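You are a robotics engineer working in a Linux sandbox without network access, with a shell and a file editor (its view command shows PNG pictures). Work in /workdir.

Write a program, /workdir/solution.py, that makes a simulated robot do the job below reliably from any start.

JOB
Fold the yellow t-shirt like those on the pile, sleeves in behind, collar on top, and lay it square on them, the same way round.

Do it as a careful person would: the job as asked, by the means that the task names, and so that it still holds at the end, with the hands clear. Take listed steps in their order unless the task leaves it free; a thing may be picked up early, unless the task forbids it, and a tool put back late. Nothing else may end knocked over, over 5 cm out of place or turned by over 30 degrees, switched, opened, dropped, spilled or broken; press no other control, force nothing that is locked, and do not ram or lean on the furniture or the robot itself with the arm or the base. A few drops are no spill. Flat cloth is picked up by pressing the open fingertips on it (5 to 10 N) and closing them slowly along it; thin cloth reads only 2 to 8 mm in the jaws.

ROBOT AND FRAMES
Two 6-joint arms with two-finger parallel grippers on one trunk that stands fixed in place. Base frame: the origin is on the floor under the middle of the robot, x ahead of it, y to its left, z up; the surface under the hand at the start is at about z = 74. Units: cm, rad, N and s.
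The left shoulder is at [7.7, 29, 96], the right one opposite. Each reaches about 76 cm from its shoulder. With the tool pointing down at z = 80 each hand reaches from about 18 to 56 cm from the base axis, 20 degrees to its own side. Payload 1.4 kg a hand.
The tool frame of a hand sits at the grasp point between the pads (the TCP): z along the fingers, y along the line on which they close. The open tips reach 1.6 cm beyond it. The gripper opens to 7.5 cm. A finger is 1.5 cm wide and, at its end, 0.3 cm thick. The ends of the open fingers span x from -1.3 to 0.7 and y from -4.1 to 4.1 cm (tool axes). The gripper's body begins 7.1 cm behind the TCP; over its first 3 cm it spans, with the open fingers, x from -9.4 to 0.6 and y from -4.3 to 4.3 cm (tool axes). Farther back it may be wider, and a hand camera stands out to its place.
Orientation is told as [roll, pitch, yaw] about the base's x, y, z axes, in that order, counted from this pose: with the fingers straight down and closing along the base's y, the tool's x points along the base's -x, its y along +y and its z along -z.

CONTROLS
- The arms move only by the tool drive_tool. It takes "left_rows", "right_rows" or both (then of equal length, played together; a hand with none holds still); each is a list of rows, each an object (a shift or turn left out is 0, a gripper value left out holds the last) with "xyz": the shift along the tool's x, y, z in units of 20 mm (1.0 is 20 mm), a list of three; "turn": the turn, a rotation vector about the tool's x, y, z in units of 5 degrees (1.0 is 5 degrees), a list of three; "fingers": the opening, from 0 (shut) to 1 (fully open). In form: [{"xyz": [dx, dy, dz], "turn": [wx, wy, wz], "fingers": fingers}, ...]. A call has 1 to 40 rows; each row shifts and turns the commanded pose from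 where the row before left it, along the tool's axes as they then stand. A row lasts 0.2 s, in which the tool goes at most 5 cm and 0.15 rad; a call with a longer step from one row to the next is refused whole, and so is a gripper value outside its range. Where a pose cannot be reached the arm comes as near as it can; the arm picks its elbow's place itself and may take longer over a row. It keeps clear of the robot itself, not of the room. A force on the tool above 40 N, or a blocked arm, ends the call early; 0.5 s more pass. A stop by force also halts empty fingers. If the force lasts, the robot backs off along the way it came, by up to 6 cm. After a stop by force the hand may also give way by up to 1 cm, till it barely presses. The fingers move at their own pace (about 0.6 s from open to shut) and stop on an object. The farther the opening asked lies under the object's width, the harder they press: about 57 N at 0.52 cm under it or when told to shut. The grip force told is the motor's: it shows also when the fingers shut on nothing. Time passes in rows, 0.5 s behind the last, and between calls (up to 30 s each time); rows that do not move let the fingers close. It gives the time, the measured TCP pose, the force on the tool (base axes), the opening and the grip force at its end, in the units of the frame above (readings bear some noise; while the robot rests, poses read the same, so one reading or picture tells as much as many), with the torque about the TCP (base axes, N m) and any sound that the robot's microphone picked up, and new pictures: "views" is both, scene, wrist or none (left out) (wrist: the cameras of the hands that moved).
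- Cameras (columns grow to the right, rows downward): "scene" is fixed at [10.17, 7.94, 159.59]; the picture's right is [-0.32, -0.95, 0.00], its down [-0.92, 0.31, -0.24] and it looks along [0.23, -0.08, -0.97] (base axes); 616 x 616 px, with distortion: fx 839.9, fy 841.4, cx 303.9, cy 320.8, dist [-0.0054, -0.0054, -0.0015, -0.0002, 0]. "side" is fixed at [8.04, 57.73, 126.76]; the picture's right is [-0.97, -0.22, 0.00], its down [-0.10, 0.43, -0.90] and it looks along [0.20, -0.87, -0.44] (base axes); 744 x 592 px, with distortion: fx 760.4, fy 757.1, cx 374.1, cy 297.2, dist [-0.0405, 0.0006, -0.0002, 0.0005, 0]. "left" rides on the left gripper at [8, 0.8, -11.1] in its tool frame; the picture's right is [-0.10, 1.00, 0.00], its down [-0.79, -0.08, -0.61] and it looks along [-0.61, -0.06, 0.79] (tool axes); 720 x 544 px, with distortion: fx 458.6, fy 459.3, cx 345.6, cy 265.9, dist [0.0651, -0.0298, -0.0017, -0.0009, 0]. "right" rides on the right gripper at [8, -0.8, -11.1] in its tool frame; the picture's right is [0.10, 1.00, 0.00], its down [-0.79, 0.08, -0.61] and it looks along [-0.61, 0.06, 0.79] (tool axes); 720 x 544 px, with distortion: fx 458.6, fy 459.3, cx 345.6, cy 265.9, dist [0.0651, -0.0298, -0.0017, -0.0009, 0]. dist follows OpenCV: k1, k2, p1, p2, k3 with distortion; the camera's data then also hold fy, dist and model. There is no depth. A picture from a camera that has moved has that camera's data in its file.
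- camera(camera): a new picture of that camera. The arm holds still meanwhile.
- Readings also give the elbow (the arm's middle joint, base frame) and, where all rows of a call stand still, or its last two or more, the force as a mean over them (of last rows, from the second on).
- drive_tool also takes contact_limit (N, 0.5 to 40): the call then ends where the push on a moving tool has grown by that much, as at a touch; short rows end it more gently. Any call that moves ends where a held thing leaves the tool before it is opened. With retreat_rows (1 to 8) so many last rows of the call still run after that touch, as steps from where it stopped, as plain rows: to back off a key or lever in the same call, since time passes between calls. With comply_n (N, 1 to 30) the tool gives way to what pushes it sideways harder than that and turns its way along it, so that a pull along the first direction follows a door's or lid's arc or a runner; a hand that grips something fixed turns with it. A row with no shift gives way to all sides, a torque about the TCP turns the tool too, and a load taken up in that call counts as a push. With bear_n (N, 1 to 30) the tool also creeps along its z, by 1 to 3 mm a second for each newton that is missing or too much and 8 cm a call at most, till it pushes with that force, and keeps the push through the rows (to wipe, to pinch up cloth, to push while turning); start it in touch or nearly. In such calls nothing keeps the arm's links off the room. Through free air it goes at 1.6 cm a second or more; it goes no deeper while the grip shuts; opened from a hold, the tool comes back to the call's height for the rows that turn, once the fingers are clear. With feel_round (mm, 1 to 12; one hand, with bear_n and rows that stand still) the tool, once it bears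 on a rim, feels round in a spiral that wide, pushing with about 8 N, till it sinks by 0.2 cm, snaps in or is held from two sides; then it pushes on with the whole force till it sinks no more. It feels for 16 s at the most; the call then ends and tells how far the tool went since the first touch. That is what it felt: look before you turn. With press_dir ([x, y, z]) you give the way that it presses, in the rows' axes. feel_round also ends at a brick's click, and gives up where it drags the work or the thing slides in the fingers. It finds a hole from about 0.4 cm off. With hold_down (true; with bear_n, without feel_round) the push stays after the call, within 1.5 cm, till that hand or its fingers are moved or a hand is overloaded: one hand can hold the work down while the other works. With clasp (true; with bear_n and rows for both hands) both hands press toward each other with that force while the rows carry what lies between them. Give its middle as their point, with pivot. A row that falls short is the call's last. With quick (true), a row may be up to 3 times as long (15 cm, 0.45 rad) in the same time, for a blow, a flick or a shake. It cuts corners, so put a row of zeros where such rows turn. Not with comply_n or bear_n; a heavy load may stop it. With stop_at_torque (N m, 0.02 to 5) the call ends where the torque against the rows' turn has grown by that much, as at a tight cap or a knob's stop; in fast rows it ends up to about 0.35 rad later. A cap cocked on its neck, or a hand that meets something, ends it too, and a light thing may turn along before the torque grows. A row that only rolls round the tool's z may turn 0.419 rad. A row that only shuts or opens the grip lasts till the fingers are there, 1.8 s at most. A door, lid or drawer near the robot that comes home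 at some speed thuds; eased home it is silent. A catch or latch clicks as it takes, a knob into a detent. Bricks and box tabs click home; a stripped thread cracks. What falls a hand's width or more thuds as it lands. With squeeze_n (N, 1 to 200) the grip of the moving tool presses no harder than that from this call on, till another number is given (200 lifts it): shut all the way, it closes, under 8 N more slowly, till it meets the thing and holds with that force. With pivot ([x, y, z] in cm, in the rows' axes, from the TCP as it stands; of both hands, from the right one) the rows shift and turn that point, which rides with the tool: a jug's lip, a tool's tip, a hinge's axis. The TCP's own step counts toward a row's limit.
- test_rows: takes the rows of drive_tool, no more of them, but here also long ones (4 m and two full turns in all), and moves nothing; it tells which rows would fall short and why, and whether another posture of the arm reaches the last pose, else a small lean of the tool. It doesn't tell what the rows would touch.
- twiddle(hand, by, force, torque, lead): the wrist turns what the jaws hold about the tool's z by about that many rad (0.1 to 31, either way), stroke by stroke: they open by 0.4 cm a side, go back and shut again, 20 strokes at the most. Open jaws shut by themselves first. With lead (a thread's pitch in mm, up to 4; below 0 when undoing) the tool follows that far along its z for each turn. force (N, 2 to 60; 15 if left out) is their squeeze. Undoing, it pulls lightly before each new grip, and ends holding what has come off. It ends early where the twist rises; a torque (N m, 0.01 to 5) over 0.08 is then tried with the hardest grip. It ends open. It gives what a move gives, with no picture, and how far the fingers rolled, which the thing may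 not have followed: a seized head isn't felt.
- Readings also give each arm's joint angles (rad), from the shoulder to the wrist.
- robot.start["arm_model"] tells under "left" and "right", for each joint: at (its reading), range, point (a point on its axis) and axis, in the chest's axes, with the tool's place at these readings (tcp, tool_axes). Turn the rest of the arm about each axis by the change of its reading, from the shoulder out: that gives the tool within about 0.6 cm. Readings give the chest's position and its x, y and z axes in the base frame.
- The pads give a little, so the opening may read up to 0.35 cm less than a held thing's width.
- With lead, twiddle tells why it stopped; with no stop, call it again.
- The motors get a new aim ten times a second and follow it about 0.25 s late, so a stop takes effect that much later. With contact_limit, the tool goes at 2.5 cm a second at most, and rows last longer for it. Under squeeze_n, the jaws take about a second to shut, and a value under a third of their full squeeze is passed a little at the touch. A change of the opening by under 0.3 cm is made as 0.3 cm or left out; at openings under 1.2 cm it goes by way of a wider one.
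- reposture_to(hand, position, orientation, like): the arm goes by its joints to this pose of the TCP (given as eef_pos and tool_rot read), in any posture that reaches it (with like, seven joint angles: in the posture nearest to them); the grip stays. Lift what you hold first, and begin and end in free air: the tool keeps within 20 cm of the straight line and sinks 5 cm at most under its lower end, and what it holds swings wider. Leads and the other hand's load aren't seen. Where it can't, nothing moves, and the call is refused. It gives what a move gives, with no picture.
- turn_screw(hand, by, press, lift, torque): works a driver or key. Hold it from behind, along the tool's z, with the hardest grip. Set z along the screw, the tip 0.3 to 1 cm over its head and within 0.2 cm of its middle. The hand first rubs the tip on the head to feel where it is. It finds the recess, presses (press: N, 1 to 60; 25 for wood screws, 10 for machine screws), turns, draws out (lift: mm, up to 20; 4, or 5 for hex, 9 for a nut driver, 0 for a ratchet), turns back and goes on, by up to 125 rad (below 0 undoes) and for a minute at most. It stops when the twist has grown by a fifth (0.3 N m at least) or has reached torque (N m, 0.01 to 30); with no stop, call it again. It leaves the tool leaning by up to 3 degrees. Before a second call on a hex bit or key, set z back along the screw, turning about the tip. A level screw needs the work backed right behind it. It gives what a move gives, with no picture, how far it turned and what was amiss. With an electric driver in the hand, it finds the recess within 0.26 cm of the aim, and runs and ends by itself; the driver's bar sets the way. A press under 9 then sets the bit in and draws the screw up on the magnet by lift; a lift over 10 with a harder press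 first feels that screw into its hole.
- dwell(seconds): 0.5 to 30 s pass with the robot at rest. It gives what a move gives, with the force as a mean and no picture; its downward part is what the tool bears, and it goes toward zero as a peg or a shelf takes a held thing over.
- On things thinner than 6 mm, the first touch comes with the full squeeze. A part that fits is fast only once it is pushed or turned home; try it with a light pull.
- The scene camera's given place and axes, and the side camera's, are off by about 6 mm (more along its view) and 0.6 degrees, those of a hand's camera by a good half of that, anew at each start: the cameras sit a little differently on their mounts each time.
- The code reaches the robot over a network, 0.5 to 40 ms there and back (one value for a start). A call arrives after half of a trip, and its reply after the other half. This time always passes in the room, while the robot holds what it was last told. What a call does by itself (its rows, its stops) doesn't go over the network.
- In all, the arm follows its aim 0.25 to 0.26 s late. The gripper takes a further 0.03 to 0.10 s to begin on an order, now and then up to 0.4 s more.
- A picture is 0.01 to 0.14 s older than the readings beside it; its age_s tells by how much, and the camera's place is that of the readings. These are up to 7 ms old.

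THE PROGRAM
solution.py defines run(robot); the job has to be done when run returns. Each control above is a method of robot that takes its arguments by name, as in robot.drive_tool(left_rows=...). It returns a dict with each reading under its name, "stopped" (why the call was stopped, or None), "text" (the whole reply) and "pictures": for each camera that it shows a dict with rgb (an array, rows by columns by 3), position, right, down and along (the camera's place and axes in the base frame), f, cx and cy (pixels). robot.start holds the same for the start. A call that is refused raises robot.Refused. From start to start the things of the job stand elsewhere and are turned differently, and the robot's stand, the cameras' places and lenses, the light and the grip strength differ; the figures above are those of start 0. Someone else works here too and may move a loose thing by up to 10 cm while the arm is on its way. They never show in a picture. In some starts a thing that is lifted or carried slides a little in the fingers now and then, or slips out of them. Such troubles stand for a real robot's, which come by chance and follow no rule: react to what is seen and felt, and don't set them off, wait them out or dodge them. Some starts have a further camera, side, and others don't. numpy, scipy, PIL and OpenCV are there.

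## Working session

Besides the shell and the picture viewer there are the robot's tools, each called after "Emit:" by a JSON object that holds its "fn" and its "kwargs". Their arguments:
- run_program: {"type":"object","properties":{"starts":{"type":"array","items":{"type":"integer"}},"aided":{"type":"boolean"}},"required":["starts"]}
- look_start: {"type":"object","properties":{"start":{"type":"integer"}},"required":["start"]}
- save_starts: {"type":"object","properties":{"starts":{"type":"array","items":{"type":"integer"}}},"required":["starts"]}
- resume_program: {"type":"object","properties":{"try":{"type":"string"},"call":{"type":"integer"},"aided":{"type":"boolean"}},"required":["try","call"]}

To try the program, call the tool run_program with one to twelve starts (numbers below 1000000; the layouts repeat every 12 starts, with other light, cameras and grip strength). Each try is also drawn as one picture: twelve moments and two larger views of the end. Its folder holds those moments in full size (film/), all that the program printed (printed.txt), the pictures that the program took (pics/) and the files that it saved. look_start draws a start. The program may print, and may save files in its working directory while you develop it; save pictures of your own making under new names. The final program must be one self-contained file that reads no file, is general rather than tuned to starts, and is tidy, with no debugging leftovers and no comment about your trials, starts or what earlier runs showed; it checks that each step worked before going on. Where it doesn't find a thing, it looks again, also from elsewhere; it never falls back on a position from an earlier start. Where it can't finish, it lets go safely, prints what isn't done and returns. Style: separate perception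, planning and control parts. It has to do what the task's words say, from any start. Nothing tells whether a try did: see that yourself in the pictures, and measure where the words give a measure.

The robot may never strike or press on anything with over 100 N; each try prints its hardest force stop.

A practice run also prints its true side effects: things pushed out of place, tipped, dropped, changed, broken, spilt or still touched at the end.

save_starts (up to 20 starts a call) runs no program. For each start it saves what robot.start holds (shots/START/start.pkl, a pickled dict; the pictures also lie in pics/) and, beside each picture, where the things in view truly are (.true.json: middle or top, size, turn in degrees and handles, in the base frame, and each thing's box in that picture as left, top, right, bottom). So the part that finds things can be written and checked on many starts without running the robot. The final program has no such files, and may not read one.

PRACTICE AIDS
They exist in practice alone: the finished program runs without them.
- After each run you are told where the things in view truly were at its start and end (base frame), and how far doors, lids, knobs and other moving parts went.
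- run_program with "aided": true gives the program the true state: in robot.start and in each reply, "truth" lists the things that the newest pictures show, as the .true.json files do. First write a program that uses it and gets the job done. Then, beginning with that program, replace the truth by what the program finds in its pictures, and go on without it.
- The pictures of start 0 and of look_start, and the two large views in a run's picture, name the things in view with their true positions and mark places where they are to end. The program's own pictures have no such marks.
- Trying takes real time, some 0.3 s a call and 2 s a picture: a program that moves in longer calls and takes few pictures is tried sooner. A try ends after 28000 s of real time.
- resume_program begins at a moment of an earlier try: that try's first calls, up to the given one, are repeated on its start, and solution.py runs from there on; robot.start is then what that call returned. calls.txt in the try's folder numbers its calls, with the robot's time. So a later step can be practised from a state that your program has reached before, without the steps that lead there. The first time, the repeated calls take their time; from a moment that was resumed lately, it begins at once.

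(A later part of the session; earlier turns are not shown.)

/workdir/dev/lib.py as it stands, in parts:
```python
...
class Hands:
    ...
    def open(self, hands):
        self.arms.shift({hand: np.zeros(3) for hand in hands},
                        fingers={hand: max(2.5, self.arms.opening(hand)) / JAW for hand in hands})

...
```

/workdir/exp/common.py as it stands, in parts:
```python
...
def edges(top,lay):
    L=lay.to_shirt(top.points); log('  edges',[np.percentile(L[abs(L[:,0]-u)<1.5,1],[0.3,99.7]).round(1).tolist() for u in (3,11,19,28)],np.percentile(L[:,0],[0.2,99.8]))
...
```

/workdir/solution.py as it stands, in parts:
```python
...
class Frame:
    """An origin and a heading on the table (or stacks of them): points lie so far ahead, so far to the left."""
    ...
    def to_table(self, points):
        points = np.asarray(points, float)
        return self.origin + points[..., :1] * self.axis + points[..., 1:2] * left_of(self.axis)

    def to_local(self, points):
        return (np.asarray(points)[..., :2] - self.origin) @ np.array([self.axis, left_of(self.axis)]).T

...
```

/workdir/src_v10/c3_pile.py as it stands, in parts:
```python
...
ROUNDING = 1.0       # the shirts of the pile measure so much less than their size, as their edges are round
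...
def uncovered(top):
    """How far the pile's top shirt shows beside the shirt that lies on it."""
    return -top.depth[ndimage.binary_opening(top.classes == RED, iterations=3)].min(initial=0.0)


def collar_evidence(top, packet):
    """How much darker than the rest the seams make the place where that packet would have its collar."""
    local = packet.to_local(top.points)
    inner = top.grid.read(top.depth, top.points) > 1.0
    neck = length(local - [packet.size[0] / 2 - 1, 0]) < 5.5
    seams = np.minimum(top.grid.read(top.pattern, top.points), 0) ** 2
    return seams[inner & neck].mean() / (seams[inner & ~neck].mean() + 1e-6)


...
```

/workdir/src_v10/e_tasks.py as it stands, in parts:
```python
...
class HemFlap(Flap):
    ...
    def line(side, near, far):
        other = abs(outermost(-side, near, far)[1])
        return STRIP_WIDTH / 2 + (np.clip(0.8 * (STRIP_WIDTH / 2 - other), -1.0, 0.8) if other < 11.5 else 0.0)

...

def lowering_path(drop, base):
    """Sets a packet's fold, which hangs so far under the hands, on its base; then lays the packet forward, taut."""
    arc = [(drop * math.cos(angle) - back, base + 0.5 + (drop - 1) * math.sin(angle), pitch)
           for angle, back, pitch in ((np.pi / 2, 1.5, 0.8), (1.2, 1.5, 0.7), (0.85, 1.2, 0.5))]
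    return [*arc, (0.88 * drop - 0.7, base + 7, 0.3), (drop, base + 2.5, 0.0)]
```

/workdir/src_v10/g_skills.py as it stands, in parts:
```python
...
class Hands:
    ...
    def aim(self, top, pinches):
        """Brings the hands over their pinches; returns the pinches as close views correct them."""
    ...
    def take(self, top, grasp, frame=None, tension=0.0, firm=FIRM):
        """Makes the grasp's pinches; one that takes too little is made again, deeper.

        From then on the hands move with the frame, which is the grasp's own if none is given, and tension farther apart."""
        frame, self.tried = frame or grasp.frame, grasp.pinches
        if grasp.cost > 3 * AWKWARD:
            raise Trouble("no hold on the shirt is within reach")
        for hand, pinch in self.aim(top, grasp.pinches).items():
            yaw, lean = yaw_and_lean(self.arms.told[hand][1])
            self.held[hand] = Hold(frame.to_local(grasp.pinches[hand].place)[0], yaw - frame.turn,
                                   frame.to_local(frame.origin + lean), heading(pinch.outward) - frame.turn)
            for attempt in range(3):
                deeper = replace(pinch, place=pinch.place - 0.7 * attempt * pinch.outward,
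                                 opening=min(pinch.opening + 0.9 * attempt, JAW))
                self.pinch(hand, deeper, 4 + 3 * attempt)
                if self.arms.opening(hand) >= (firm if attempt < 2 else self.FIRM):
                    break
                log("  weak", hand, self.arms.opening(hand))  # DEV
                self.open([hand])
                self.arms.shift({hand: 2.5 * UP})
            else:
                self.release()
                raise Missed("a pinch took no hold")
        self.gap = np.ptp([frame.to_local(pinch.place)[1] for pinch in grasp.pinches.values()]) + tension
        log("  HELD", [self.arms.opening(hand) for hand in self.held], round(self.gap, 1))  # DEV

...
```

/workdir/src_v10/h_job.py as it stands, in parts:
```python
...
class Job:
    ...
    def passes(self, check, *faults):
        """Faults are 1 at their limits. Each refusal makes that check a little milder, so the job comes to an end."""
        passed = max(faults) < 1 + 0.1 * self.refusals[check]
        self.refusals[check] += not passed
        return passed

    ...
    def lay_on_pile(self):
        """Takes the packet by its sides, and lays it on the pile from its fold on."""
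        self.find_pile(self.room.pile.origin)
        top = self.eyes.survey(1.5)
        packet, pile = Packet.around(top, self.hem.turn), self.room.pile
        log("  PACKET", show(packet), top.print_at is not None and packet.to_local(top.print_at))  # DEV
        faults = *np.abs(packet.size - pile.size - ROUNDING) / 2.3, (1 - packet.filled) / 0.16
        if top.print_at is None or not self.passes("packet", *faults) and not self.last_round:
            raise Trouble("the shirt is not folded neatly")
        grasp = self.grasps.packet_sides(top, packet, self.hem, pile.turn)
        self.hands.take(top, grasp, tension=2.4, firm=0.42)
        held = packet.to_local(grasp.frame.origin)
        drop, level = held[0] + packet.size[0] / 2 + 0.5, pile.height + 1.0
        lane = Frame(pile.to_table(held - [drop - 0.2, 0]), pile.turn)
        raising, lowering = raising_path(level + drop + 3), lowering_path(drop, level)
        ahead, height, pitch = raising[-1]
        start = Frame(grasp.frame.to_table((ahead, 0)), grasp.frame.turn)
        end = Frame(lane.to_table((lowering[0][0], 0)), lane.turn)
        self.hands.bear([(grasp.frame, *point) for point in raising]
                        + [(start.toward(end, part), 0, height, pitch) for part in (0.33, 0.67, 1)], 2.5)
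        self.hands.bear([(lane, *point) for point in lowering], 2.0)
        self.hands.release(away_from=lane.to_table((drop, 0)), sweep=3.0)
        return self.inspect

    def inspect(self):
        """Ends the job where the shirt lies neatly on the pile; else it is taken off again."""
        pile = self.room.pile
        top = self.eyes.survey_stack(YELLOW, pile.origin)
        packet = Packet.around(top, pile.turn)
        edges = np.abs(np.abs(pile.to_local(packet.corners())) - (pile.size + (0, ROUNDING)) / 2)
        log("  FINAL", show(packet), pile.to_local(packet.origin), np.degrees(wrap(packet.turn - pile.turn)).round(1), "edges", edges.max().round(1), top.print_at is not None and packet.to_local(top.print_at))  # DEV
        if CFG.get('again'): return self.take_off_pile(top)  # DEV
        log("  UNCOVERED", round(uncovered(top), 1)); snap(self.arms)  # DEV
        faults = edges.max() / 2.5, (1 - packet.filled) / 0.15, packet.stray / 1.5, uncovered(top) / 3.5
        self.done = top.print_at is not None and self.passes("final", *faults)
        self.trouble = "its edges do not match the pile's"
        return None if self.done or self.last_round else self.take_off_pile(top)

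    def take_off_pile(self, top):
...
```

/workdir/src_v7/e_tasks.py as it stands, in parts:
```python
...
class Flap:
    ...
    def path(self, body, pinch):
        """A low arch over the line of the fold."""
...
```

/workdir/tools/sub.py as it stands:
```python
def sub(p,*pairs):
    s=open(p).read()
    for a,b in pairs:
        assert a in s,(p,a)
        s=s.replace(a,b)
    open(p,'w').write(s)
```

```bash
cd /workdir; python3 - <<'E'
import glob,re
for d in sorted(glob.glob('runs/10[567]_start*')):
    L=[l.strip() for l in open(d+'/log.txt')]
    for i,l in enumerate(L):
        if l.startswith('FINAL'):
          try:
            j=max(k for k in range(i) if L[k].startswith('PACKET'))
            pin=[x for x in L[j:i] if x.startswith('pinch')]
            held=[x for x in L[j:i] if x.startswith('HELD')]
            pile=[x for x in L[:j] if x.startswith('PILE')][-1]
            print(d[5:], '|', pile[:30],'|', L[j][:100]); print('     ',pin[0][:150], held[0]); print('     ',l[:150])
          except Exception as e: pass
E
```

```text
105_start48 | PILE (37.3,-35.4,341) size [18 | PACKET (47.2,2.2,5) size [19.8 18.9] h1.5 fill 0.94 stray 0.4 [-0.1  0.3]
      pinch {'left': (array([51.2,  8.1]), 0.0, array([  1., -14.])), 'right': (array([52.1, -3.2]), -2.0, array([11., 15.]))} 0.11 HELD [0.67, 0.5] 13.8
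      FINAL (37.2,-35.4,342) size [18.7 18.6] h8.5 fill 0.95 stray 0.3 [-0.1  0. ] 1.0 edges 0.5 [-0.2  0.5]
105_start50 | PILE (30.9,-24.8,4) size [18.7 | PACKET (48.1,9.7,354) size [19.9 19. ] h1.5 fill 0.90 stray 0.7 [-0.5  0.4]
      pinch {'left': (array([53.1, 14.3]), 1.0, array([  5., -15.])), 'right': (array([52.1,  4.1]), -3.0, array([25., 11.]))} 0.3 HELD [0.68, 0.53] 12.7
      FINAL (30.1,-24.1,8) size [17.2 17.9] h9.0 fill 0.92 stray 0.3 [-0.8  0.8] 4.0 edges 2.2 [ 0.4 -0.3]
105_start51 | PILE (39.4,-31.7,331) size [18 | PACKET (48.4,7.0,3) size [18.3 19.1] h1.5 fill 0.93 stray 0.7 [-0.3  1.1]
      pinch {'left': (array([51.8, 12.3]), 0.0, array([  1., -14.])), 'right': (array([52.4,  1.2]), -2.0, array([17., 15.]))} 0.16 HELD [0.75, 0.36] 13.6
      FINAL (38.3,-31.4,342) size [18.4 19.6] h9.0 fill 0.88 stray 0.5 [-1.1 -0.3] 11.0 edges 3.3 [0.4 2.2]
105_start52 | PILE (35.8,-36.6,7) size [19.  | PACKET (49.0,0.0,359) size [18.8 18.8] h1.5 fill 0.94 stray 0.7 [0.3 0.8]
      pinch {'left': (array([52.9,  5.3]), 2.0, array([ 12., -14.])), 'right': (array([52.8, -5.5]), -1.0, array([ 6., 14.]))} 0.11 HELD [0.62, 0.62] 13.2
      FINAL (35.0,-37.4,17) size [19.7 17.7] h8.5 fill 0.91 stray 0.2 [-0.9 -0.6] 10.0 edges 2.8 [1.3 0.5]
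105_start52 | PILE (35.8,-36.6,5) size [19.1 | PACKET (47.1,-4.0,4) size [19.6 17.9] h1.5 fill 0.94 stray 0.3 [-0.7  2.1]
      pinch {'left': (array([51.,  1.]), 2.0, array([ 13., -13.])), 'right': (array([51.8, -8.7]), -1.0, array([ 5., 15.]))} 0.17 HELD [0.65, 0.78] 12.2
      FINAL (35.5,-36.9,8) size [19.6 18.1] h8.5 fill 0.94 stray 0.7 [-0.3 -0.3] 3.0 edges 1.0 [-0.3  2. ]
105_start53 | PILE (29.7,-40.5,3) size [19.1 | PACKET (46.7,-3.3,354) size [19.2 18.5] h1.5 fill 0.94 stray 0.5 [-0.8  2. ]
      pinch {'left': (array([51.3,  1.6]), 1.0, array([  5., -15.])), 'right': (array([50.2, -9.2]), 0.0, array([ 1., 14.]))} 0.09 HELD [0.65, 0.6] 13.2
      FINAL (28.5,-41.0,3) size [18.5 17.6] h8.5 fill 0.93 stray 0.2 [-1.2 -0.5] 0.0 edges 1.5 [-0.1  2.5]
105_start54 | PILE (49.6,-23.7,339) size [18 | PACKET (51.7,6.7,347) size [18.7 18.7] h1.5 fill 0.93 stray 0.4 [-0.3  1.5]
      pinch {'left': (array([56.6, 10.5]), 2.0, array([ 15., -18.])), 'right': (array([54.2,  0.4]), -2.0, array([15., 11.]))} 0.28 HELD [0.58, 0.5] 12.7
      FINAL (47.6,-22.9,343) size [21.3 18.3] h8.5 fill 0.84 stray 0.7 [-2.2 -0. ] 4.0 edges 4.1 [1.7 2.3]
105_start54 | PILE (49.6,-23.6,339) size [18 | PACKET (52.2,4.5,354) size [18.1 18.7] h1.5 fill 0.94 stray 0.2 [-0.1  1.4]
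      pinch {'left': (array([56.2,  8.6]), 2.0, array([ 17., -16.])), 'right': (array([55.1, -1.1]), -2.0, array([14., 13.]))} 0.3 HELD [0.67, 0.66] 12.2
      FINAL (49.6,-23.9,341) size [18.3 19.6] h8.5 fill 0.88 stray 0.6 [ 0.1 -0.3] 2.0 edges 1.5 [0.1 1.8]
105_start55 | PILE (32.4,-27.0,7) size [18.7 | PACKET (49.1,9.2,4) size [20.5 19.5] h1.5 fill 0.87 stray 0.3 [0.3 1.5]
      pinch {'left': (array([53.4, 14.5]), 0.0, array([  1., -14.])), 'right': (array([54.2,  4.9]), -3.0, array([23., 15.]))} 0.31 HELD [0.82, 0.72] 12.0
      FINAL (31.5,-26.2,12) size [19.4 18.8] h8.5 fill 0.88 stray 0.2 [-0.7  0.8] 5.0 edges 2.0 [1. 1.]
105_start56 | PILE (47.2,-25.8,354) size [18 | PACKET (48.6,6.5,354) size [19.2 19. ] h1.5 fill 0.95 stray 0.5 [-0.6 -0. ]
      pinch {'left': (array([53.1, 10.8]), 1.0, array([  5., -15.])), 'right': (array([52.2,  0.9]), -2.0, array([13., 13.]))} 0.18 HELD [0.7, 0.67] 12.3
      FINAL (47.1,-25.3,358) size [18.7 18.9] h8.5 fill 0.96 stray 0.6 [-0.1  0.5] 4.0 edges 1.5 [-0.3 -0. ]
106_start60 | PILE (37.4,-35.5,342) size [18 | PACKET (47.9,-0.5,329) size [20.1 16. ] h1.5 fill 0.93 stray 0.4 [ 0.8 -0.3]
      pinch {'left': (array([54.8,  2.2]), 3.0, array([ 14., -24.])), 'right': (array([49.8, -6. ]), 0.0, array([ 7., 12.]))} 0.6 HELD [0.67, 0.63] 12.0
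      FINAL (37.0,-35.3,339) size [19.4 16.1] h8.0 fill 0.90 stray 0.3 [-0.4  0. ] -3.0 edges 1.4 [ 1.7 -1.2]
106_start61 | PILE (33.3,-22.2,359) size [18 | PACKET (47.4,15.3,360) size [19.3 19.2] h1.5 fill 0.94 stray 0.8 [-1.5  1.4]
      pinch {'left': (array([51.5, 20.8]), 1.0, array([  6., -14.])), 'right': (array([51.5, 10.1]), -4.0, array([30., 13.]))} 0.34 HELD [0.7, 0.92] 13.1
      FINAL (33.1,-21.4,2) size [19.1 20.3] h8.0 fill 0.90 stray 0.7 [-0.3  0.8] 3.0 edges 2.5 [-0.8  2.7]
106_start61 | PILE (33.2,-22.3,359) size [18 | PACKET (48.2,12.2,350) size [19.2 18.3] h1.5 fill 0.93 stray 0.8 [ 0.  -0.1]
      pinch {'left': (array([53., 16.]), 2.0, array([ 10., -16.])), 'right': (array([51.3,  6.6]), -2.0, array([20., 11.]))} 0.41 HELD [0.65, 0.62] 12.0
      FINAL (33.1,-21.8,3) size [18.7 19.4] h8.5 fill 0.91 stray 0.2 [-0.1  0.5] 4.0 edges 1.7 [0.3 1.4]
106_start64 | PILE (36.1,-36.7,7) size [19.  | PACKET (49.4,-0.9,5) size [18.7 17.8] h1.5 fill 0.93 stray 0.5 [0.7 1.1]
      pinch {'left': (array([52.7,  4.8]), 2.0, array([ 13., -13.])), 'right': (array([53.5, -4.8]), -2.0, array([11., 15.]))} 0.18 HELD [0.48, 0.6] 12.0
      FINAL (35.9,-37.2,15) size [19.2 17.6] h8.5 fill 0.90 stray 0.4 [-0.3 -0.4] 8.0 edges 2.2 [1.3 0.6]
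106_start65 | PILE (29.4,-39.9,2) size [18.7 | PACKET (48.1,-1.5,356) size [19.7 20.6] h1.5 fill 0.87 stray 0.2 [ 0.7 -0.5]
      pinch {'left': (array([52.9,  3.5]), 2.0, array([ 11., -15.])), 'right': (array([52.1, -6.1]), -1.0, array([ 7., 14.]))} 0.17 HELD [0.8, 0.62] 12.0
      FINAL (30.3,-39.9,4) size [18.6 20.7] h8.0 fill 0.89 stray 0.5 [ 0.9 -0. ] 2.0 edges 1.4 [ 0.4 -1.7]
106_start66 | PILE (49.9,-23.7,340) size [18 | PACKET (49.0,5.1,348) size [19.2 18.3] h1.5 fill 0.94 stray 0.4 [1.1 0.5]
      pinch {'left': (array([54. ,  8.8]), 2.0, array([  9., -16.])), 'right': (array([52. , -0.6]), -2.0, array([15., 11.]))} 0.32 HELD [0.67, 0.42] 12.0
      FINAL (50.1,-22.8,345) size [19.2 18. ] h8.5 fill 0.91 stray 0.4 [-0.1  0.9] 5.0 edges 1.8 [1.6 0.5]
106_start67 | PILE (32.4,-26.1,0) size [18.9 | PACKET (49.3,8.6,3) size [20.7 16.7] h1.5 fill 0.84 stray 0.7 [-0.3 -0.6]
      pinch {'left': (array([53.9, 13.5]), 1.0, array([  7., -14.])), 'right': (array([54.3,  4. ]), -3.0, array([24., 15.]))} 0.39 HELD [0.55, 0.57] 12.0
      FINAL (31.6,-26.4,357) size [18.4 16.6] h8.5 fill 0.88 stray 0.6 [-0.8 -0.3] -3.0 edges 1.6 [ 0.9 -0.9]
106_start68 | PILE (47.5,-26.1,354) size [18 | PACKET (48.6,8.1,353) size [18.7 18.8] h1.5 fill 0.94 stray 0.3 [ 0.1 -1. ]
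      pinch {'left': (array([53. , 12.3]), 1.0, array([  4., -15.])), 'right': (array([51.9,  2.6]), -2.0, array([14., 13.]))} 0.23 HELD [0.46, 0.77] 12.2
      FINAL (47.6,-26.1,358) size [18.9 19.3] h8.0 fill 0.92 stray 0.3 [0.2 0. ] 4.0 edges 1.4 [0.6 0. ]
106_start69 | PILE (43.0,-26.0,0) size [18.3 | PACKET (49.4,8.7,354) size [19.6 18.6] h1.5 fill 0.93 stray 0.3 [0.6 0.2]
      pinch {'left': (array([54.3, 13.8]), 2.0, array([ 11., -15.])), 'right': (array([53.3,  4.3]), -3.0, array([26., 11.]))} 0.47 HELD [0.43, 0.59] 12.0
      FINAL (42.4,-25.1,353) size [21.8 18.2] h8.0 fill 0.88 stray 0.5 [-0.6  1. ] -7.0 edges 3.4 [1.1 0.8]
107_start119 | PILE (58.8,-9.1,64) size [18.7 | PACKET (48.4,17.6,15) size [18.8 16.8] h1.5 fill 0.94 stray 0.4 [-0.3  0.7]
      pinch {'left': (array([51. , 23.1]), 0.0, array([  4., -14.])), 'right': (array([53.4, 13.8]), -6.0, array([38., 22.]))} 0.76 HELD [0.7, 0.19] 12.0
      FINAL (59.0,-8.4,76) size [18.3 17.9] h7.5 fill 0.86 stray 0.7 [0.8 0.2] 12.0 edges 3.0 [-0.1  1. ]
107_start74 | PILE (31.0,-24.8,3) size [18.5 | PACKET (47.3,13.6,0) size [18.3 19. ] h1.5 fill 0.92 stray 0.2 [-0.9 -2.5]
      pinch {'left': (array([50.9, 18.3]), 0.0, array([  0., -14.])), 'right': (array([50.9,  8.7]), -3.0, array([24., 14.]))} 0.25 HELD [0.16, 0.78] 12.0
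      FINAL (30.0,-26.3,2) size [17.5 18.2] h8.0 fill 0.87 stray 0.5 [-1.  -1.4] -1.0 edges 1.7 [ 0.3 -3.7]
107_start75 | PILE (39.7,-32.0,329) size [18 | PACKET (48.6,4.8,359) size [19.9 18.7] h1.5 fill 0.93 stray 0.5 [0.4 0.6]
      pinch {'left': (array([53.1, 10. ]), 1.0, array([  6., -14.])), 'right': (array([52.9, -0.5]), -2.0, array([18., 14.]))} 0.19 HELD [0.68, 0.79] 12.9
      FINAL (39.7,-32.8,331) size [19.2 18.7] h8.0 fill 0.92 stray 0.2 [ 0.4 -0.7] 2.0 edges 1.5 [1.5 0.6]
107_start77 | PILE (29.3,-39.8,2) size [18.5 | PACKET (49.6,-1.3,358) size [19.2 17.9] h1.5 fill 0.93 stray 0.4 [1.1 0.2]
      pinch {'left': (array([53.9,  3.8]), 2.0, array([ 12., -15.])), 'right': (array([53.6, -5.8]), -2.0, array([13., 14.]))} 0.23 HELD [0.65, 0.42] 12.0
      FINAL (30.3,-39.3,351) size [21. 18.] h8.5 fill 0.82 stray 0.5 [1.  0.5] -11.0 edges 3.8 [ 0.2 -0.1]
107_start81 | PILE (43.0,-25.9,1) size [18.4 | PACKET (48.8,6.9,348) size [18.5 18.6] h1.5 fill 0.91 stray 0.6 [0.2 0.3]
      pinch {'left': (array([53.6, 11.2]), 2.0, array([ 15., -17.])), 'right': (array([51.6,  1.8]), -2.0, array([15., 11.]))} 0.32 HELD [0.84, 0.73] 12.0
      FINAL (43.3,-25.5,5) size [19.4 19. ] h8.5 fill 0.85 stray 0.9 [0.4 0.4] 4.0 edges 1.6 [0.2 0.8]
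107_start82 | PILE (51.1,-7.7,30) size [18.3 | PACKET (51.4,16.7,0) size [20.  17.8] h1.5 fill 0.90 stray 0.4 [ 0.3 -0.1]
      pinch {'left': (array([55.9, 22.4]), 11.0, array([  8., -13.])), 'right': (array([55.9, 12.8]), -26.0, array([49., -6.]))} 4.74 HELD [0.53, 0.81] 12.0
      FINAL (50.2,-8.6,34) size [17.4 18.5] h9.0 fill 0.89 stray 0.4 [-1.2 -0.3] 4.0 edges 2.3 [1.5 0.9]
107_start83 | PILE (58.7,-9.4,63) size [18.  | PACKET (50.2,18.5,9) size [18.7 18.7] h1.5 fill 0.92 stray 0.4 [0.1 1. ]
      pinch {'left': (array([53.3, 23.9]), 0.0, array([  2., -14.])), 'right': (array([54.8, 14.4]), -6.0, array([46., 18.]))} 0.86 HELD [0.87, 0.53] 12.0
      FINAL (57.7,-9.0,73) size [19.  18.7] h7.5 fill 0.93 stray 0.5 [-0.1  1.1] 10.0 edges 2.9 [0.3 0. ]
107_start83 | PILE (59.0,-9.3,64) size [18.5 | PACKET (49.1,16.8,24) size [19.  17.5] h1.5 fill 0.85 stray 0.6 [ 1.  -0.6]
      pinch {'left': (array([51. , 22.3]), 0.0, array([  6., -13.])), 'right': (array([55. , 13.6]), -26.0, array([47., 14.]))} 1.62 HELD [0.58, 0.59] 12.0
      FINAL (59.4,-9.7,76) size [19.  18.7] h8.0 fill 0.86 stray 0.3 [-0.1 -0.5] 12.0 edges 2.6 [ 1.6 -0.2]
107_start94 | PILE (51.1,-7.7,29) size [18.1 | PACKET (49.6,19.4,355) size [19.2 18. ] h1.5 fill 0.92 stray 0.5 [-0.2  0.6]
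      pinch {'left': (array([54.1, 23.6]), 1.0, array([  5., -15.])), 'right': (array([53.2, 14. ]), -5.0, array([37.,  9.]))} 0.6 HELD [0.7, 0.73] 12.0
      FINAL (51.7,-8.1,32) size [17.7 18.3] h8.5 fill 0.91 stray 0.7 [ 0.4 -0.7] 3.0 edges 1.5 [0.9 1.1]
```

```bash
cd /workdir; python3 - <<'E'
import sys; sys.path.insert(0,'tools')
from sub import sub
sub('src/h_job.py',
('''        faults = *np.abs(packet.size - pile.size - ROUNDING) / 2.3, (1 - packet.filled) / 0.16
        if top.print_at is None or not self.passes("packet", *faults) and not self.last_round:
''','''        faults = *np.abs(packet.size - pile.size - ROUNDING) / 2.3, (1 - packet.filled) / 0.16, lopsided(top, packet) / 2.3
        if top.print_at is None or not self.passes("packet", *faults) and not self.last_round:
'''),
('''        lane = Frame(pile.to_table(held - [drop - 0.2, 0]), pile.turn)
''','''        aim = Frame(pile.origin, pile.turn - slew(pile.turn))
        lane = Frame(aim.to_table(held - [drop - 0.2, 0]), aim.turn)
'''),
('''        faults = edges.max() / 2.5, (1 - packet.filled) / 0.15, packet.stray / 1.5, uncovered(top) / 3.5
        self.done = top.print_at is not None and self.passes("final", *faults)
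        self.trouble = "its edges do not match the pile's"
        return None if self.done or self.last_round else self.take_off_pile(top)
''','''        self.done = self.passes("final", edges.max() / 2.5, (1 - packet.filled) / 0.15, packet.stray / 1.5,
                                uncovered(top) / 3.5, lopsided(top, packet) / 2.5)
        if self.done:
            return None
        self.trouble = "it came to lie askew"
        return None if self.last_round else self.take_off_pile(top)
'''))
sub('src/c3_pile.py',
('''def collar_evidence(''','''def lopsided(top, packet):
    """How far the print on the chest, and the collar with it, lies from the packet's middle line."""
    return np.inf if top.print_at is None else abs(packet.to_local(top.print_at)[1])


def collar_evidence('''))
sub('src/e_tasks.py',
('''def lowering_path(''','''def slew(turn):
    """So far a packet turns to the left as it is laid down that way; more so where the right arm reaches across."""
    return 0.05 + 0.1 * max(turn, 0.0)


def lowering_path('''))
sub('src/g_skills.py',
('''(firm if attempt < 2 else self.FIRM):''','''(firm if attempt < 2 else max(self.FIRM, 0.6 * firm)):'''))
E
python3 tools/build.py final; python3 -m py_compile solution.py; wc solution.py; grep -n -E "log\(|CFG|show\(|dump\(|mark\(|snap\(|DEV" solution.py; awk 'length>124{print FILENAME":"FNR": "length}' solution.py | wc -l;  awk 'length>120' solution.py | wc -l; python3 -m pyflakes solution.py 2>&1 | head
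```

```text
  2276  13157 115019 solution.py
292:    red, green, blue = cv2.split(np.log(cv2.GaussianBlur(rgb.astype(np.float32), (0, 0), 1.0) + 4))
336:                cv2.remap(np.log(shade + 10), pixels, None, cv2.INTER_LINEAR, borderMode=cv2.BORDER_REPLICATE))
17
32
python3.13: No module named pyflakes
```

```bash
cd /workdir; cat src/a_geometry.py src/b_cameras.py | grep -v "# DEV$"
```

```text
import math
import re
from collections import Counter
from contextlib import suppress
from dataclasses import dataclass, replace
from itertools import takewhile

import cv2
import numpy as np
from scipy import ndimage, optimize
from scipy.spatial import cKDTree
from scipy.spatial.distance import cdist
from scipy.spatial.transform import Rotation

cv2.setNumThreads(1)

# ======================================================================================
# Geometry (base frame, cm and rad)
# ======================================================================================

HANDS = ("left", "right")
OTHER = {"left": "right", "right": "left"}
SIDE = {"left": 1.0, "right": -1.0}
UP = np.array([0.0, 0.0, 1.0])
FINGERS_DOWN = np.diag([-1.0, 1.0, -1.0])
JAW = 7.5          # widest opening
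TABLE_Z = 74.0
TRAVEL = 13.0      # at this height the fingertips pass over all that lies on the table
NEAREST = 23.5     # low hands have to stay this far ahead of the robot


class Trouble(Exception):
    """A step did not work; the caller looks again and tries anew."""


class NoWay(Trouble):
    """A move cannot be made safely; nothing has moved."""


class Missed(Trouble):
    """A pinch took no hold; the shirt lies as it lay."""


def unit(v):
    v = np.asarray(v, float)
    return v / np.maximum(np.linalg.norm(v, axis=-1, keepdims=True), 1e-9)


def length(v):
    return np.linalg.norm(v, axis=-1)


def wrap(angle):
    return (angle + np.pi) % (2 * np.pi) - np.pi


def heading(v):
    v = np.asarray(v)
    return np.arctan2(v[..., 1], v[..., 0])


def direction(angle):
    return np.stack([np.cos(angle), np.sin(angle)], -1)


def left_of(v):
    v = np.asarray(v)
    return np.stack([-v[..., 1], v[..., 0]], -1)


def above(xy, height):
    """Points at a height over the table."""
    xy = np.asarray(xy, float)[..., :2]
    return np.concatenate([xy, np.broadcast_to(TABLE_Z + np.asarray(height), xy.shape[:-1])[..., None]], -1)


def box_distance(beyond):
    """The distance from a box, of points that lie so far beyond its faces along each axis."""
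    return length(np.maximum(beyond, 0)) + np.minimum(beyond.max(-1), 0)


def rotation(vector):
    vector = np.asarray(vector, float)
    return Rotation.from_rotvec(vector.reshape(-1, 3)).as_matrix().reshape(vector.shape + (3,))


def rotation_vector(matrix):
    return Rotation.from_matrix(matrix).as_rotvec()


def tool_axes(yaw, lean):
    """Fingers down, turned by yaw, then leaned so that they point toward the level vector lean."""
    yaw, lean = np.asarray(yaw, float), np.asarray(lean, float)
    tilt = np.stack([lean[..., 1], -lean[..., 0], np.zeros(lean.shape[:-1])], -1)
    return rotation(tilt) @ rotation(yaw[..., None] * UP) @ FINGERS_DOWN


def fingertip(axes):
    """From the TCP to the tip: the part of the fingers' ends that first touches the table, a corner where they lean."""
    return 1.6 * axes[..., 2] - (0.3 + 0.8 * np.clip(2.5 * axes[..., 2:, 0], -1, 1)) * axes[..., 0]


def yaw_and_lean(axes):
    """The inverse of tool_axes."""
    fingers = axes[:, 2]
    lean = unit(fingers[:2]) * math.acos(np.clip(-fingers[2], -1, 1))
    upright = rotation([-lean[1], lean[0], 0.0]) @ axes
    return math.atan2(-upright[1, 0], -upright[0, 0]), lean


@dataclass
class Frame:
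    """An origin and a heading on the table (or stacks of them): points lie so far ahead, so far to the left."""
    origin: np.ndarray
    turn: float

    @property
    def axis(self):
        return direction(self.turn)

    def to_table(self, points):
        points = np.asarray(points, float)
        return self.origin + points[..., :1] * self.axis + points[..., 1:2] * left_of(self.axis)

    def to_local(self, points):
        return (np.asarray(points)[..., :2] - self.origin) @ np.array([self.axis, left_of(self.axis)]).T

    def toward(self, other, part):
        return Frame(self.origin + part * (other.origin - self.origin), self.turn + part * wrap(other.turn - self.turn))


class ArmModel:
    """Closed-form kinematics of one arm, and its shape as a set of balls. All methods take stacks of poses."""

    HINGES = 2, 1, 1, 1, 0, 2        # each joint turns about this axis of its link
    # link (1 upper arm, 2 forearm, 3 wrist, 6 tool), centre in that link's axes, radius
    BALLS = np.array([
        [1, 0.0, 0.0, 17.0, 4.0], [2, 0.0, 0.0, 0.0, 5.1], [2, -4.0, 0.2, 8.1, 4.2], [2, 0.2, 0.8, 15.6, 3.8],
        [3, 3.5, 0.0, -1.0, 3.5], [3, -10.5, 0.0, 8.4, 2.8], [3, -10.5, 0.2, 13.5, 2.0], [3, -11.0, -1.0, 2.5, 2.2],
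        [3, -5.0, 0.0, 7.5, 2.0], [3, 0.2, 0.9, 7.5, 1.5],
        [6, -3.5, 0.0, -11.5, 3.5], [6, -1.5, 3.0, -8.6, 2.0], [6, -1.5, -3.0, -8.6, 2.0],
        [6, -8.5, 4.0, -7.8, 2.0], [6, -8.5, -3.5, -7.8, 2.0], [6, 8.2, 0.0, -13.0, 1.7], [6, 3.0, 0.0, -14.0, 1.5],
        [6, -3.0, 3.5, -3.8, 1.8], [6, -3.0, -3.5, -3.8, 1.8], [6, 0.0, 3.0, 0.0, 1.2], [6, 0.0, -3.0, 0.0, 1.2]])
    RADII = BALLS[:, 4]
    BODY = slice(1, 17)      # from the elbow on, without the fingers
    HAND = slice(4, None)
    FINGERS = slice(17, None)

    def __init__(self, start, hand):
        model = start["arm_model"][hand]
        chest = np.array(start["chest position"])
        point, axis, at = np.array(model["point"]) + chest, np.array(model["axis"]), model["at"]
        forearm = point[4] - point[3]
        wrist = point[5] + axis[5] * ((point[6] - point[5]) @ axis[5])
        crank = at[1] + at[3] - math.atan2(length(forearm[:2]), forearm[2])
        limits = np.delete(np.array(model["range"]), 2, 0).T - [0, 0, crank, -crank, np.pi / 2, 0]
        self.range = np.sort(limits * [-SIDE[hand], 1, 1, 1, -SIDE[hand], -SIDE[hand]], 0)
        self.base = np.r_[point[0, :2], point[1, 2]]
        self.links = np.zeros((6, 3))        # from each joint to the next, and on to the TCP
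        self.links[0, 0] = length(point[1, :2] - point[0, :2])
        self.links[1:4, 2] = length(point[3] - point[1]), length(forearm), length(wrist - point[4])
        self.links[5] = np.array(model["tool_axes"]) @ (np.array(model["tcp"]) + chest - wrist)
        self.errors = np.zeros(6)            # true joint angles less those read
        self.offset = np.zeros(3)            # true place less that which these angles give

    def bearing(self, point):
        return heading(np.asarray(point)[..., :2] - self.base[:2])

    def distance(self, point):
        return length(np.asarray(point)[..., :2] - self.base[:2])

    def solve(self, tip, axes):
        """Joint angles for fingertips at tip, and the reach to spare in cm."""
        upper, fore, neck = self.links[1:4, 2]
        fingers = axes[..., 2]
        wrist = tip - fingertip(axes) - axes @ self.links[5]
        bearing = self.bearing(wrist)
        out = np.stack([np.cos(bearing), np.sin(bearing), 0 * bearing], -1)
        pitch = np.arctan2((fingers * out).sum(-1), fingers[..., 2]) % (2 * np.pi)
        radius = self.distance(wrist) - self.links[0, 0] - neck * np.sin(pitch)
        rise = wrist[..., 2] - self.base[2] - neck * np.cos(pitch)
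        span = np.hypot(radius, rise)
        bend = np.arccos(np.clip((span ** 2 - upper ** 2 - fore ** 2) / (2 * upper * fore), -1, 1))
        shoulder = np.arctan2(radius, rise) - np.arctan2(fore * np.sin(bend), upper + fore * np.cos(bend))
        hinge = np.cos(pitch)[..., None] * out - np.sin(pitch)[..., None] * UP
        roll = np.arctan2((axes[..., 0] * np.cross(fingers, hinge)).sum(-1), (axes[..., 0] * hinge).sum(-1))
        swing = np.arcsin(np.clip((fingers * np.cross(out, UP)).sum(-1), -1, 1))
        return np.stack([bearing, shoulder, bend, pitch - shoulder - bend, swing, roll], -1), upper + fore - span

    def spare_at(self, bend):
        """The reach to spare with the elbow bent so."""
        upper, fore = self.links[1:3, 2]
        return upper + fore - np.sqrt(upper ** 2 + fore ** 2 + 2 * upper * fore * np.cos(np.maximum(bend, 0)))

    def drawn_in(self, tip, axes):
        """The nearest tip at which the elbow stays bent: a straight one can snap through."""
        return tip - np.r_[direction(self.bearing(tip)), 0] * np.clip(1.4 - self.solve(tip, axes)[1], 0, 2.5)

    def frames(self, joints):
        """Origin and axes of each link, and last of the tool."""
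        origin, axes, frames = self.base, np.broadcast_to(np.eye(3), joints.shape[:-1] + (3, 3)), []
        for hinge, link, angle in zip(self.HINGES, self.links, np.moveaxis(joints, -1, 0)):
            i, j, sin, cos = (hinge + 1) % 3, (hinge + 2) % 3, np.sin(angle)[..., None], np.cos(angle)[..., None]
            axes = axes.copy()
            axes[..., i], axes[..., j] = cos * axes[..., i] + sin * axes[..., j], cos * axes[..., j] - sin * axes[..., i]
            frames.append((origin, axes))
            origin = origin + axes @ link
        return frames + [(origin, axes)]

    def balls(self, joints):
        return np.concatenate([origin[..., None, :] + self.BALLS[self.BALLS[:, 0] == i, 1:4] @ np.swapaxes(axes, -1, -2)
                               for i, (origin, axes) in enumerate(self.frames(joints))], -2)

    def joint_room(self, joints):
        return np.minimum(joints - self.range[0], self.range[1] - joints).min(-1)

    def twists(self, tip, axes):
        """For each joint, the tool's turn and the tip's shift as that joint turns by one rad (one pose)."""
        frames = self.frames(self.solve(tip, axes)[0])
        return np.array([np.r_[link[:, hinge], np.cross(link[:, hinge], tip - origin)]
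                         for hinge, (origin, link) in zip(self.HINGES, frames)])


class Grid:
    """Square cells on the table; the first index runs along x, the second along y."""

    def __init__(self, low, high, step):
        self.low, self.step = np.asarray(low, float)[:2], step
        self.shape = tuple(np.round((np.asarray(high)[:2] - self.low) / step).astype(int))

    @classmethod
    def around(cls, centre, radius, step):
        return cls(np.asarray(centre)[:2] - radius, np.asarray(centre)[:2] + radius, step)

    def points(self):
        return self.place(np.moveaxis(np.indices(self.shape), 0, -1))

    def place(self, cells):
        return self.low + self.step * np.asarray(cells)

    def cells(self, points):
        return (np.asarray(points)[..., :2] - self.low) / self.step

    def read(self, layer, points):
        cells = np.clip(np.round(self.cells(points)).astype(int), 0, np.array(self.shape) - 1)
        return layer[cells[..., 0], cells[..., 1]]

    def sample(self, layer, points):
        """Like read, but between the cells too."""
        cells = self.cells(points)
        values = ndimage.map_coordinates(layer, cells.reshape(-1, 2).T, order=1, mode="nearest", output=float)
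        return values.reshape(cells.shape[:-1])

    def fill(self, polygon):
        corners = np.round(self.cells(polygon)[:, ::-1] * 16).astype(np.int32)
        return cv2.fillPoly(np.zeros(self.shape, np.uint8), [corners], 1, shift=4) > 0

    def hull(self, points):
        return self.fill(cv2.convexHull(points.astype(np.float32))[:, 0])

    def outline(self, mask):
        """The outer edge of the mask's largest part, counter-clockwise."""
        contours = cv2.findContours(mask.astype(np.uint8), cv2.RETR_EXTERNAL, cv2.CHAIN_APPROX_NONE)[0]
        return self.place(max(contours, key=cv2.contourArea)[:, 0, ::-1])

    def depth(self, mask):
        """Distance from the mask's edge: positive inside, negative outside."""
        inside, outside = (cv2.distanceTransform(part.astype(np.uint8), cv2.DIST_L2, 5) for part in (mask, ~mask))
        return (np.clip(inside - 0.5, 0, 1e4) - np.clip(outside - 0.5, 0, 1e4)) * self.step

    def grow(self, mask, by):
        return self.depth(mask) > -by

    def area(self, mask):
        return mask.sum() * self.step ** 2


def largest_part(mask):
    labels, count = ndimage.label(mask)
    return labels == 1 + np.bincount(labels.ravel())[1:].argmax() if count else mask


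# ======================================================================================
# Perception: cameras and their calibration
# ======================================================================================

NOTHING, UNKNOWN, TABLE, YELLOW, RED, BLUE = range(6)


def colour_classes(rgb):
    """Sorts pixels by two log ratios: one that a colour cast leaves alone, one taken against the table's."""
    red, green, blue = cv2.split(np.log(cv2.GaussianBlur(rgb.astype(np.float32), (0, 0), 1.0) + 4))
    greenish, warmth = green - red + 0.8 * (green - blue), red - blue
    table = (greenish > 0.2) & (warmth < 0.35)
    warmth -= np.median(warmth[table]) if table.mean() > 0.02 else -0.1
    classes = np.full(greenish.shape, UNKNOWN, np.uint8)
    classes[greenish > 0.17] = TABLE
    classes[(greenish > 0.12) & (warmth > 0.55)] = YELLOW
    classes[greenish < -0.3] = RED
    classes[(greenish < 0.17) & (warmth < -0.2)] = BLUE
    return classes


class View:
    """A picture and its camera; hand_pose is the pose as read of the hand that bears the camera."""

    def __init__(self, name, picture, hand_pose=None):
        self.name, self.hand_pose = name, hand_pose
        self.rgb = np.asarray(picture["rgb"])
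        self.focus = np.array([picture["f"], picture.get("fy", picture["f"])])
        self.centre = np.array([picture["cx"], picture["cy"]])
        self.distortion = np.array(picture.get("dist", np.zeros(5)), float)
        self.given = np.array(picture["position"], float), np.array([picture[key] for key in ("right", "down", "along")])
        self.position, self.axes = self.given
        self.classes = colour_classes(self.rgb)

    def correct(self, twist):
        self.position, self.axes = self.given[0] + twist[3:], self.given[1] @ rotation(twist[:3]).T

    def project(self, points):
        local = (points - self.position) @ self.axes.T
        x, y = np.moveaxis(local[..., :2] / np.maximum(local[..., 2:], 1e-3), -1, 0)
        k1, k2, p1, p2, k3 = self.distortion
        r2 = np.minimum(x * x + y * y, 1.5)
        gain = 1 + r2 * (k1 + r2 * (k2 + r2 * k3))
        bent = np.stack([x * gain + 2 * p1 * x * y + p2 * (r2 + 2 * x * x),
                         y * gain + 2 * p2 * x * y + p1 * (r2 + 2 * y * y)], -1)
        return np.where((r2 < 1.5)[..., None], bent * self.focus + self.centre, -1e3)

    def from_above(self, grid, height):
        """Colour classes and log brightness as they lie on a level plane at that height."""
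        pixels = self.project(above(grid.points(), height)).astype(np.float32)
        shrink = grid.step * self.focus[0] * abs(self.axes[2, 2]) / (self.position[2] - TABLE_Z - height)
        shade = cv2.GaussianBlur(self.rgb.mean(-1, dtype=np.float32), (0, 0), max(0.6, 0.5 * shrink))
        return (cv2.remap(self.classes, pixels, None, cv2.INTER_NEAREST, borderValue=NOTHING),
                cv2.remap(np.log(shade + 10), pixels, None, cv2.INTER_LINEAR, borderMode=cv2.BORDER_REPLICATE))


def fine_pattern(shade, cells):
    """Creases, seams and weave, without the light's slow changes."""
    return np.tanh(8 * (shade - cv2.GaussianBlur(shade, (0, 0), cells)))


class Calibration:
    """Finds the joints' offsets and the cameras' true places from features that several views share."""

    # An arm's errors: six joint offsets, a shift of the whole arm, and its camera's turn and shift.
    HAND_SPREAD = np.array([0.008, 0.006, 0.012, 0.05, 0.025, 0.045] + [0.25] * 3 + [0.006] * 3 + [0.22] * 3)
    FIXED_SPREAD = np.array([0.007] * 3 + [0.4] * 3)
    PLAY = np.array([0.001, 0.001, 0.001, 0.003, 0.003, 0.004])     # of each joint, anew in each view

    def __init__(self, arms):
        self.arms = arms
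        self.errors = {"left": np.zeros(15), "right": np.zeros(15), "scene": np.zeros(6)}
        # In the middle of its range an arm's fingertips are about right, whatever its joints' offsets.
        self.middle = {hand: arm.twists(np.array([40.0, 24 * SIDE[hand], 90.0]), FINGERS_DOWN) * [0, 0, 0, 1, 1, 1]
                       for hand, arm in arms.items()}

    def adopt(self, errors):
        self.errors = errors
        for hand, arm in self.arms.items():
            arm.errors = errors[hand][:6]
            arm.offset = errors[hand][6:9] - arm.errors @ self.middle[hand][:, 3:]

    def twists(self, hand, tip, axes):
        return np.vstack([self.arms[hand].twists(tip, axes) - self.middle[hand], np.eye(6)[3:]])

    def error_at(self, hand, tip, axes):
        twist = self.errors[hand][:9] @ self.twists(hand, tip, axes)
        return twist[3:], rotation(twist[:3])

    def true_pose(self, hand, tip, axes):
        """The pose that a hand has where it reads so."""
        shift, turn = self.error_at(hand, tip, axes)
        return tip + shift, turn @ axes

    def read_pose(self, hand, tip, axes):
        """What a hand reads where it has that pose."""
        read = tip, axes
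        for _ in range(3):
            shift, turn = self.error_at(hand, *read)
            read = tip - shift, turn.T @ axes
        return read

    def effects(self, view):
        """The camera's turn and shift for each error."""
        if view.hand_pose is None:
            return np.eye(6)
        tip, axes = view.hand_pose
        joints = self.twists(view.name, tip, axes)
        joints[:, 3:] += np.cross(joints[:, :3], view.given[0] - tip)
        return np.vstack([joints, np.kron(np.eye(2), axes.T)])

    def apply(self, view):
        view.correct(self.errors[view.name] @ self.effects(view))
        return view

    @staticmethod
    def features(view, centre):
        grid, height = Grid.around(centre, 16, 0.07), 2.0
        classes, shade = view.from_above(grid, height)
        picture = (127 + 127 * fine_pattern(shade, 12)).astype(np.uint8)
        usable = grid.grow(classes == YELLOW, 0.4) & ~grid.grow(grid.grow(classes <= UNKNOWN, -0.2), 0.5)
        found, looks = cv2.SIFT_create(700, contrastThreshold=0.02).detectAndCompute(picture, usable.astype(np.uint8))
        if len(found) < 20:
            return None
        rays = unit(above(grid.place([point.pt[::-1] for point in found]), height) - view.position)
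        return rays @ view.axes.T, looks, np.radians([point.angle for point in found])

    @staticmethod
    def shared(first, second):
        """Rays (in each camera's axes) to the features that two views have in common."""
        pairs = cv2.BFMatcher().knnMatch(first[1], second[1], k=2)
        pairs = np.array([(best.queryIdx, best.trainIdx) for best, other in pairs
                          if best.distance < 0.8 * other.distance], int).reshape(-1, 2)
        pairs = pairs[np.abs(wrap(first[2][pairs[:, 0]] - second[2][pairs[:, 1]])) < 0.5]
        if len(pairs) < 12:
            return None
        rays = first[0][pairs[:, 0]], second[0][pairs[:, 1]]
        fits = cv2.findEssentialMat(*(ray[:, :2] / ray[:, 2:] for ray in rays), np.eye(3), cv2.RANSAC, 0.999, 0.0025)[1]
        if fits is None or fits.sum() < 12:
            return None
        keep = np.flatnonzero(fits)
        keep = keep[::math.ceil(len(keep) / 40)]
        return rays[0][keep], rays[1][keep]

    def fit(self, views, centre):
        """Adjusts to views of the shirt lying about centre; returns the names of the views that took part."""
        features = [self.features(view, centre) for view in views]
        links = [(i, j, self.shared(features[i], features[j])) for i in range(len(views)) for j in range(i)
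                 if features[i] and features[j]]
        links = [link for link in links if link[2]]
        if not links:
            return []
        owners = [np.concatenate([np.full(len(link[2][0]), link[k]) for link in links]) for k in (0, 1)]
        rays = [np.concatenate([link[2][k] @ views[link[k]].given[1] for link in links]) for k in (0, 1)]
        first = {"left": 0, "right": 15, "scene": 30}
        spread = np.r_[self.HAND_SPREAD, self.HAND_SPREAD, self.FIXED_SPREAD, np.tile(self.PLAY, len(views))]
        effects = np.zeros((len(views), len(spread), 6))
        for i, view in enumerate(views):
            own = self.effects(view)
            effects[i, first[view.name]:first[view.name] + len(own)] = own
            if view.hand_pose is not None:
                effects[i, 36 + 6 * i:42 + 6 * i] = own[:6] + self.middle[view.name]
        places = np.array([view.given[0] for view in views])

        def misfit(scaled, width):
            twists = (scaled * spread) @ effects
            turns, moved = rotation(twists[:, :3]), places + twists[:, 3:]
            a, b = (np.einsum("nij,nj->ni", turns[owners[k]], rays[k]) for k in (0, 1))
            base = moved[owners[1]] - moved[owners[0]]
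            normals = np.cross(base, a), np.cross(base, b)
            miss = 500 * (normals[0] * b).sum(-1) / np.hypot(length(normals[0]), length(normals[1]))
            return np.r_[np.sign(miss) * width * np.sqrt(np.log1p((miss / width) ** 2)), scaled]

        scaled = np.zeros(len(spread))
        for width in (20.0, 3.0, 0.8):
            scaled = optimize.least_squares(misfit, scaled, args=(width,), max_nfev=8).x
        self.adopt({name: (scaled * spread)[first[name]:first[name] + len(self.errors[name])] for name in first})
        for view, twist in zip(views, (scaled * spread) @ effects):
            view.correct(twist)
        return [views[i].name for i in np.unique(owners)]
```

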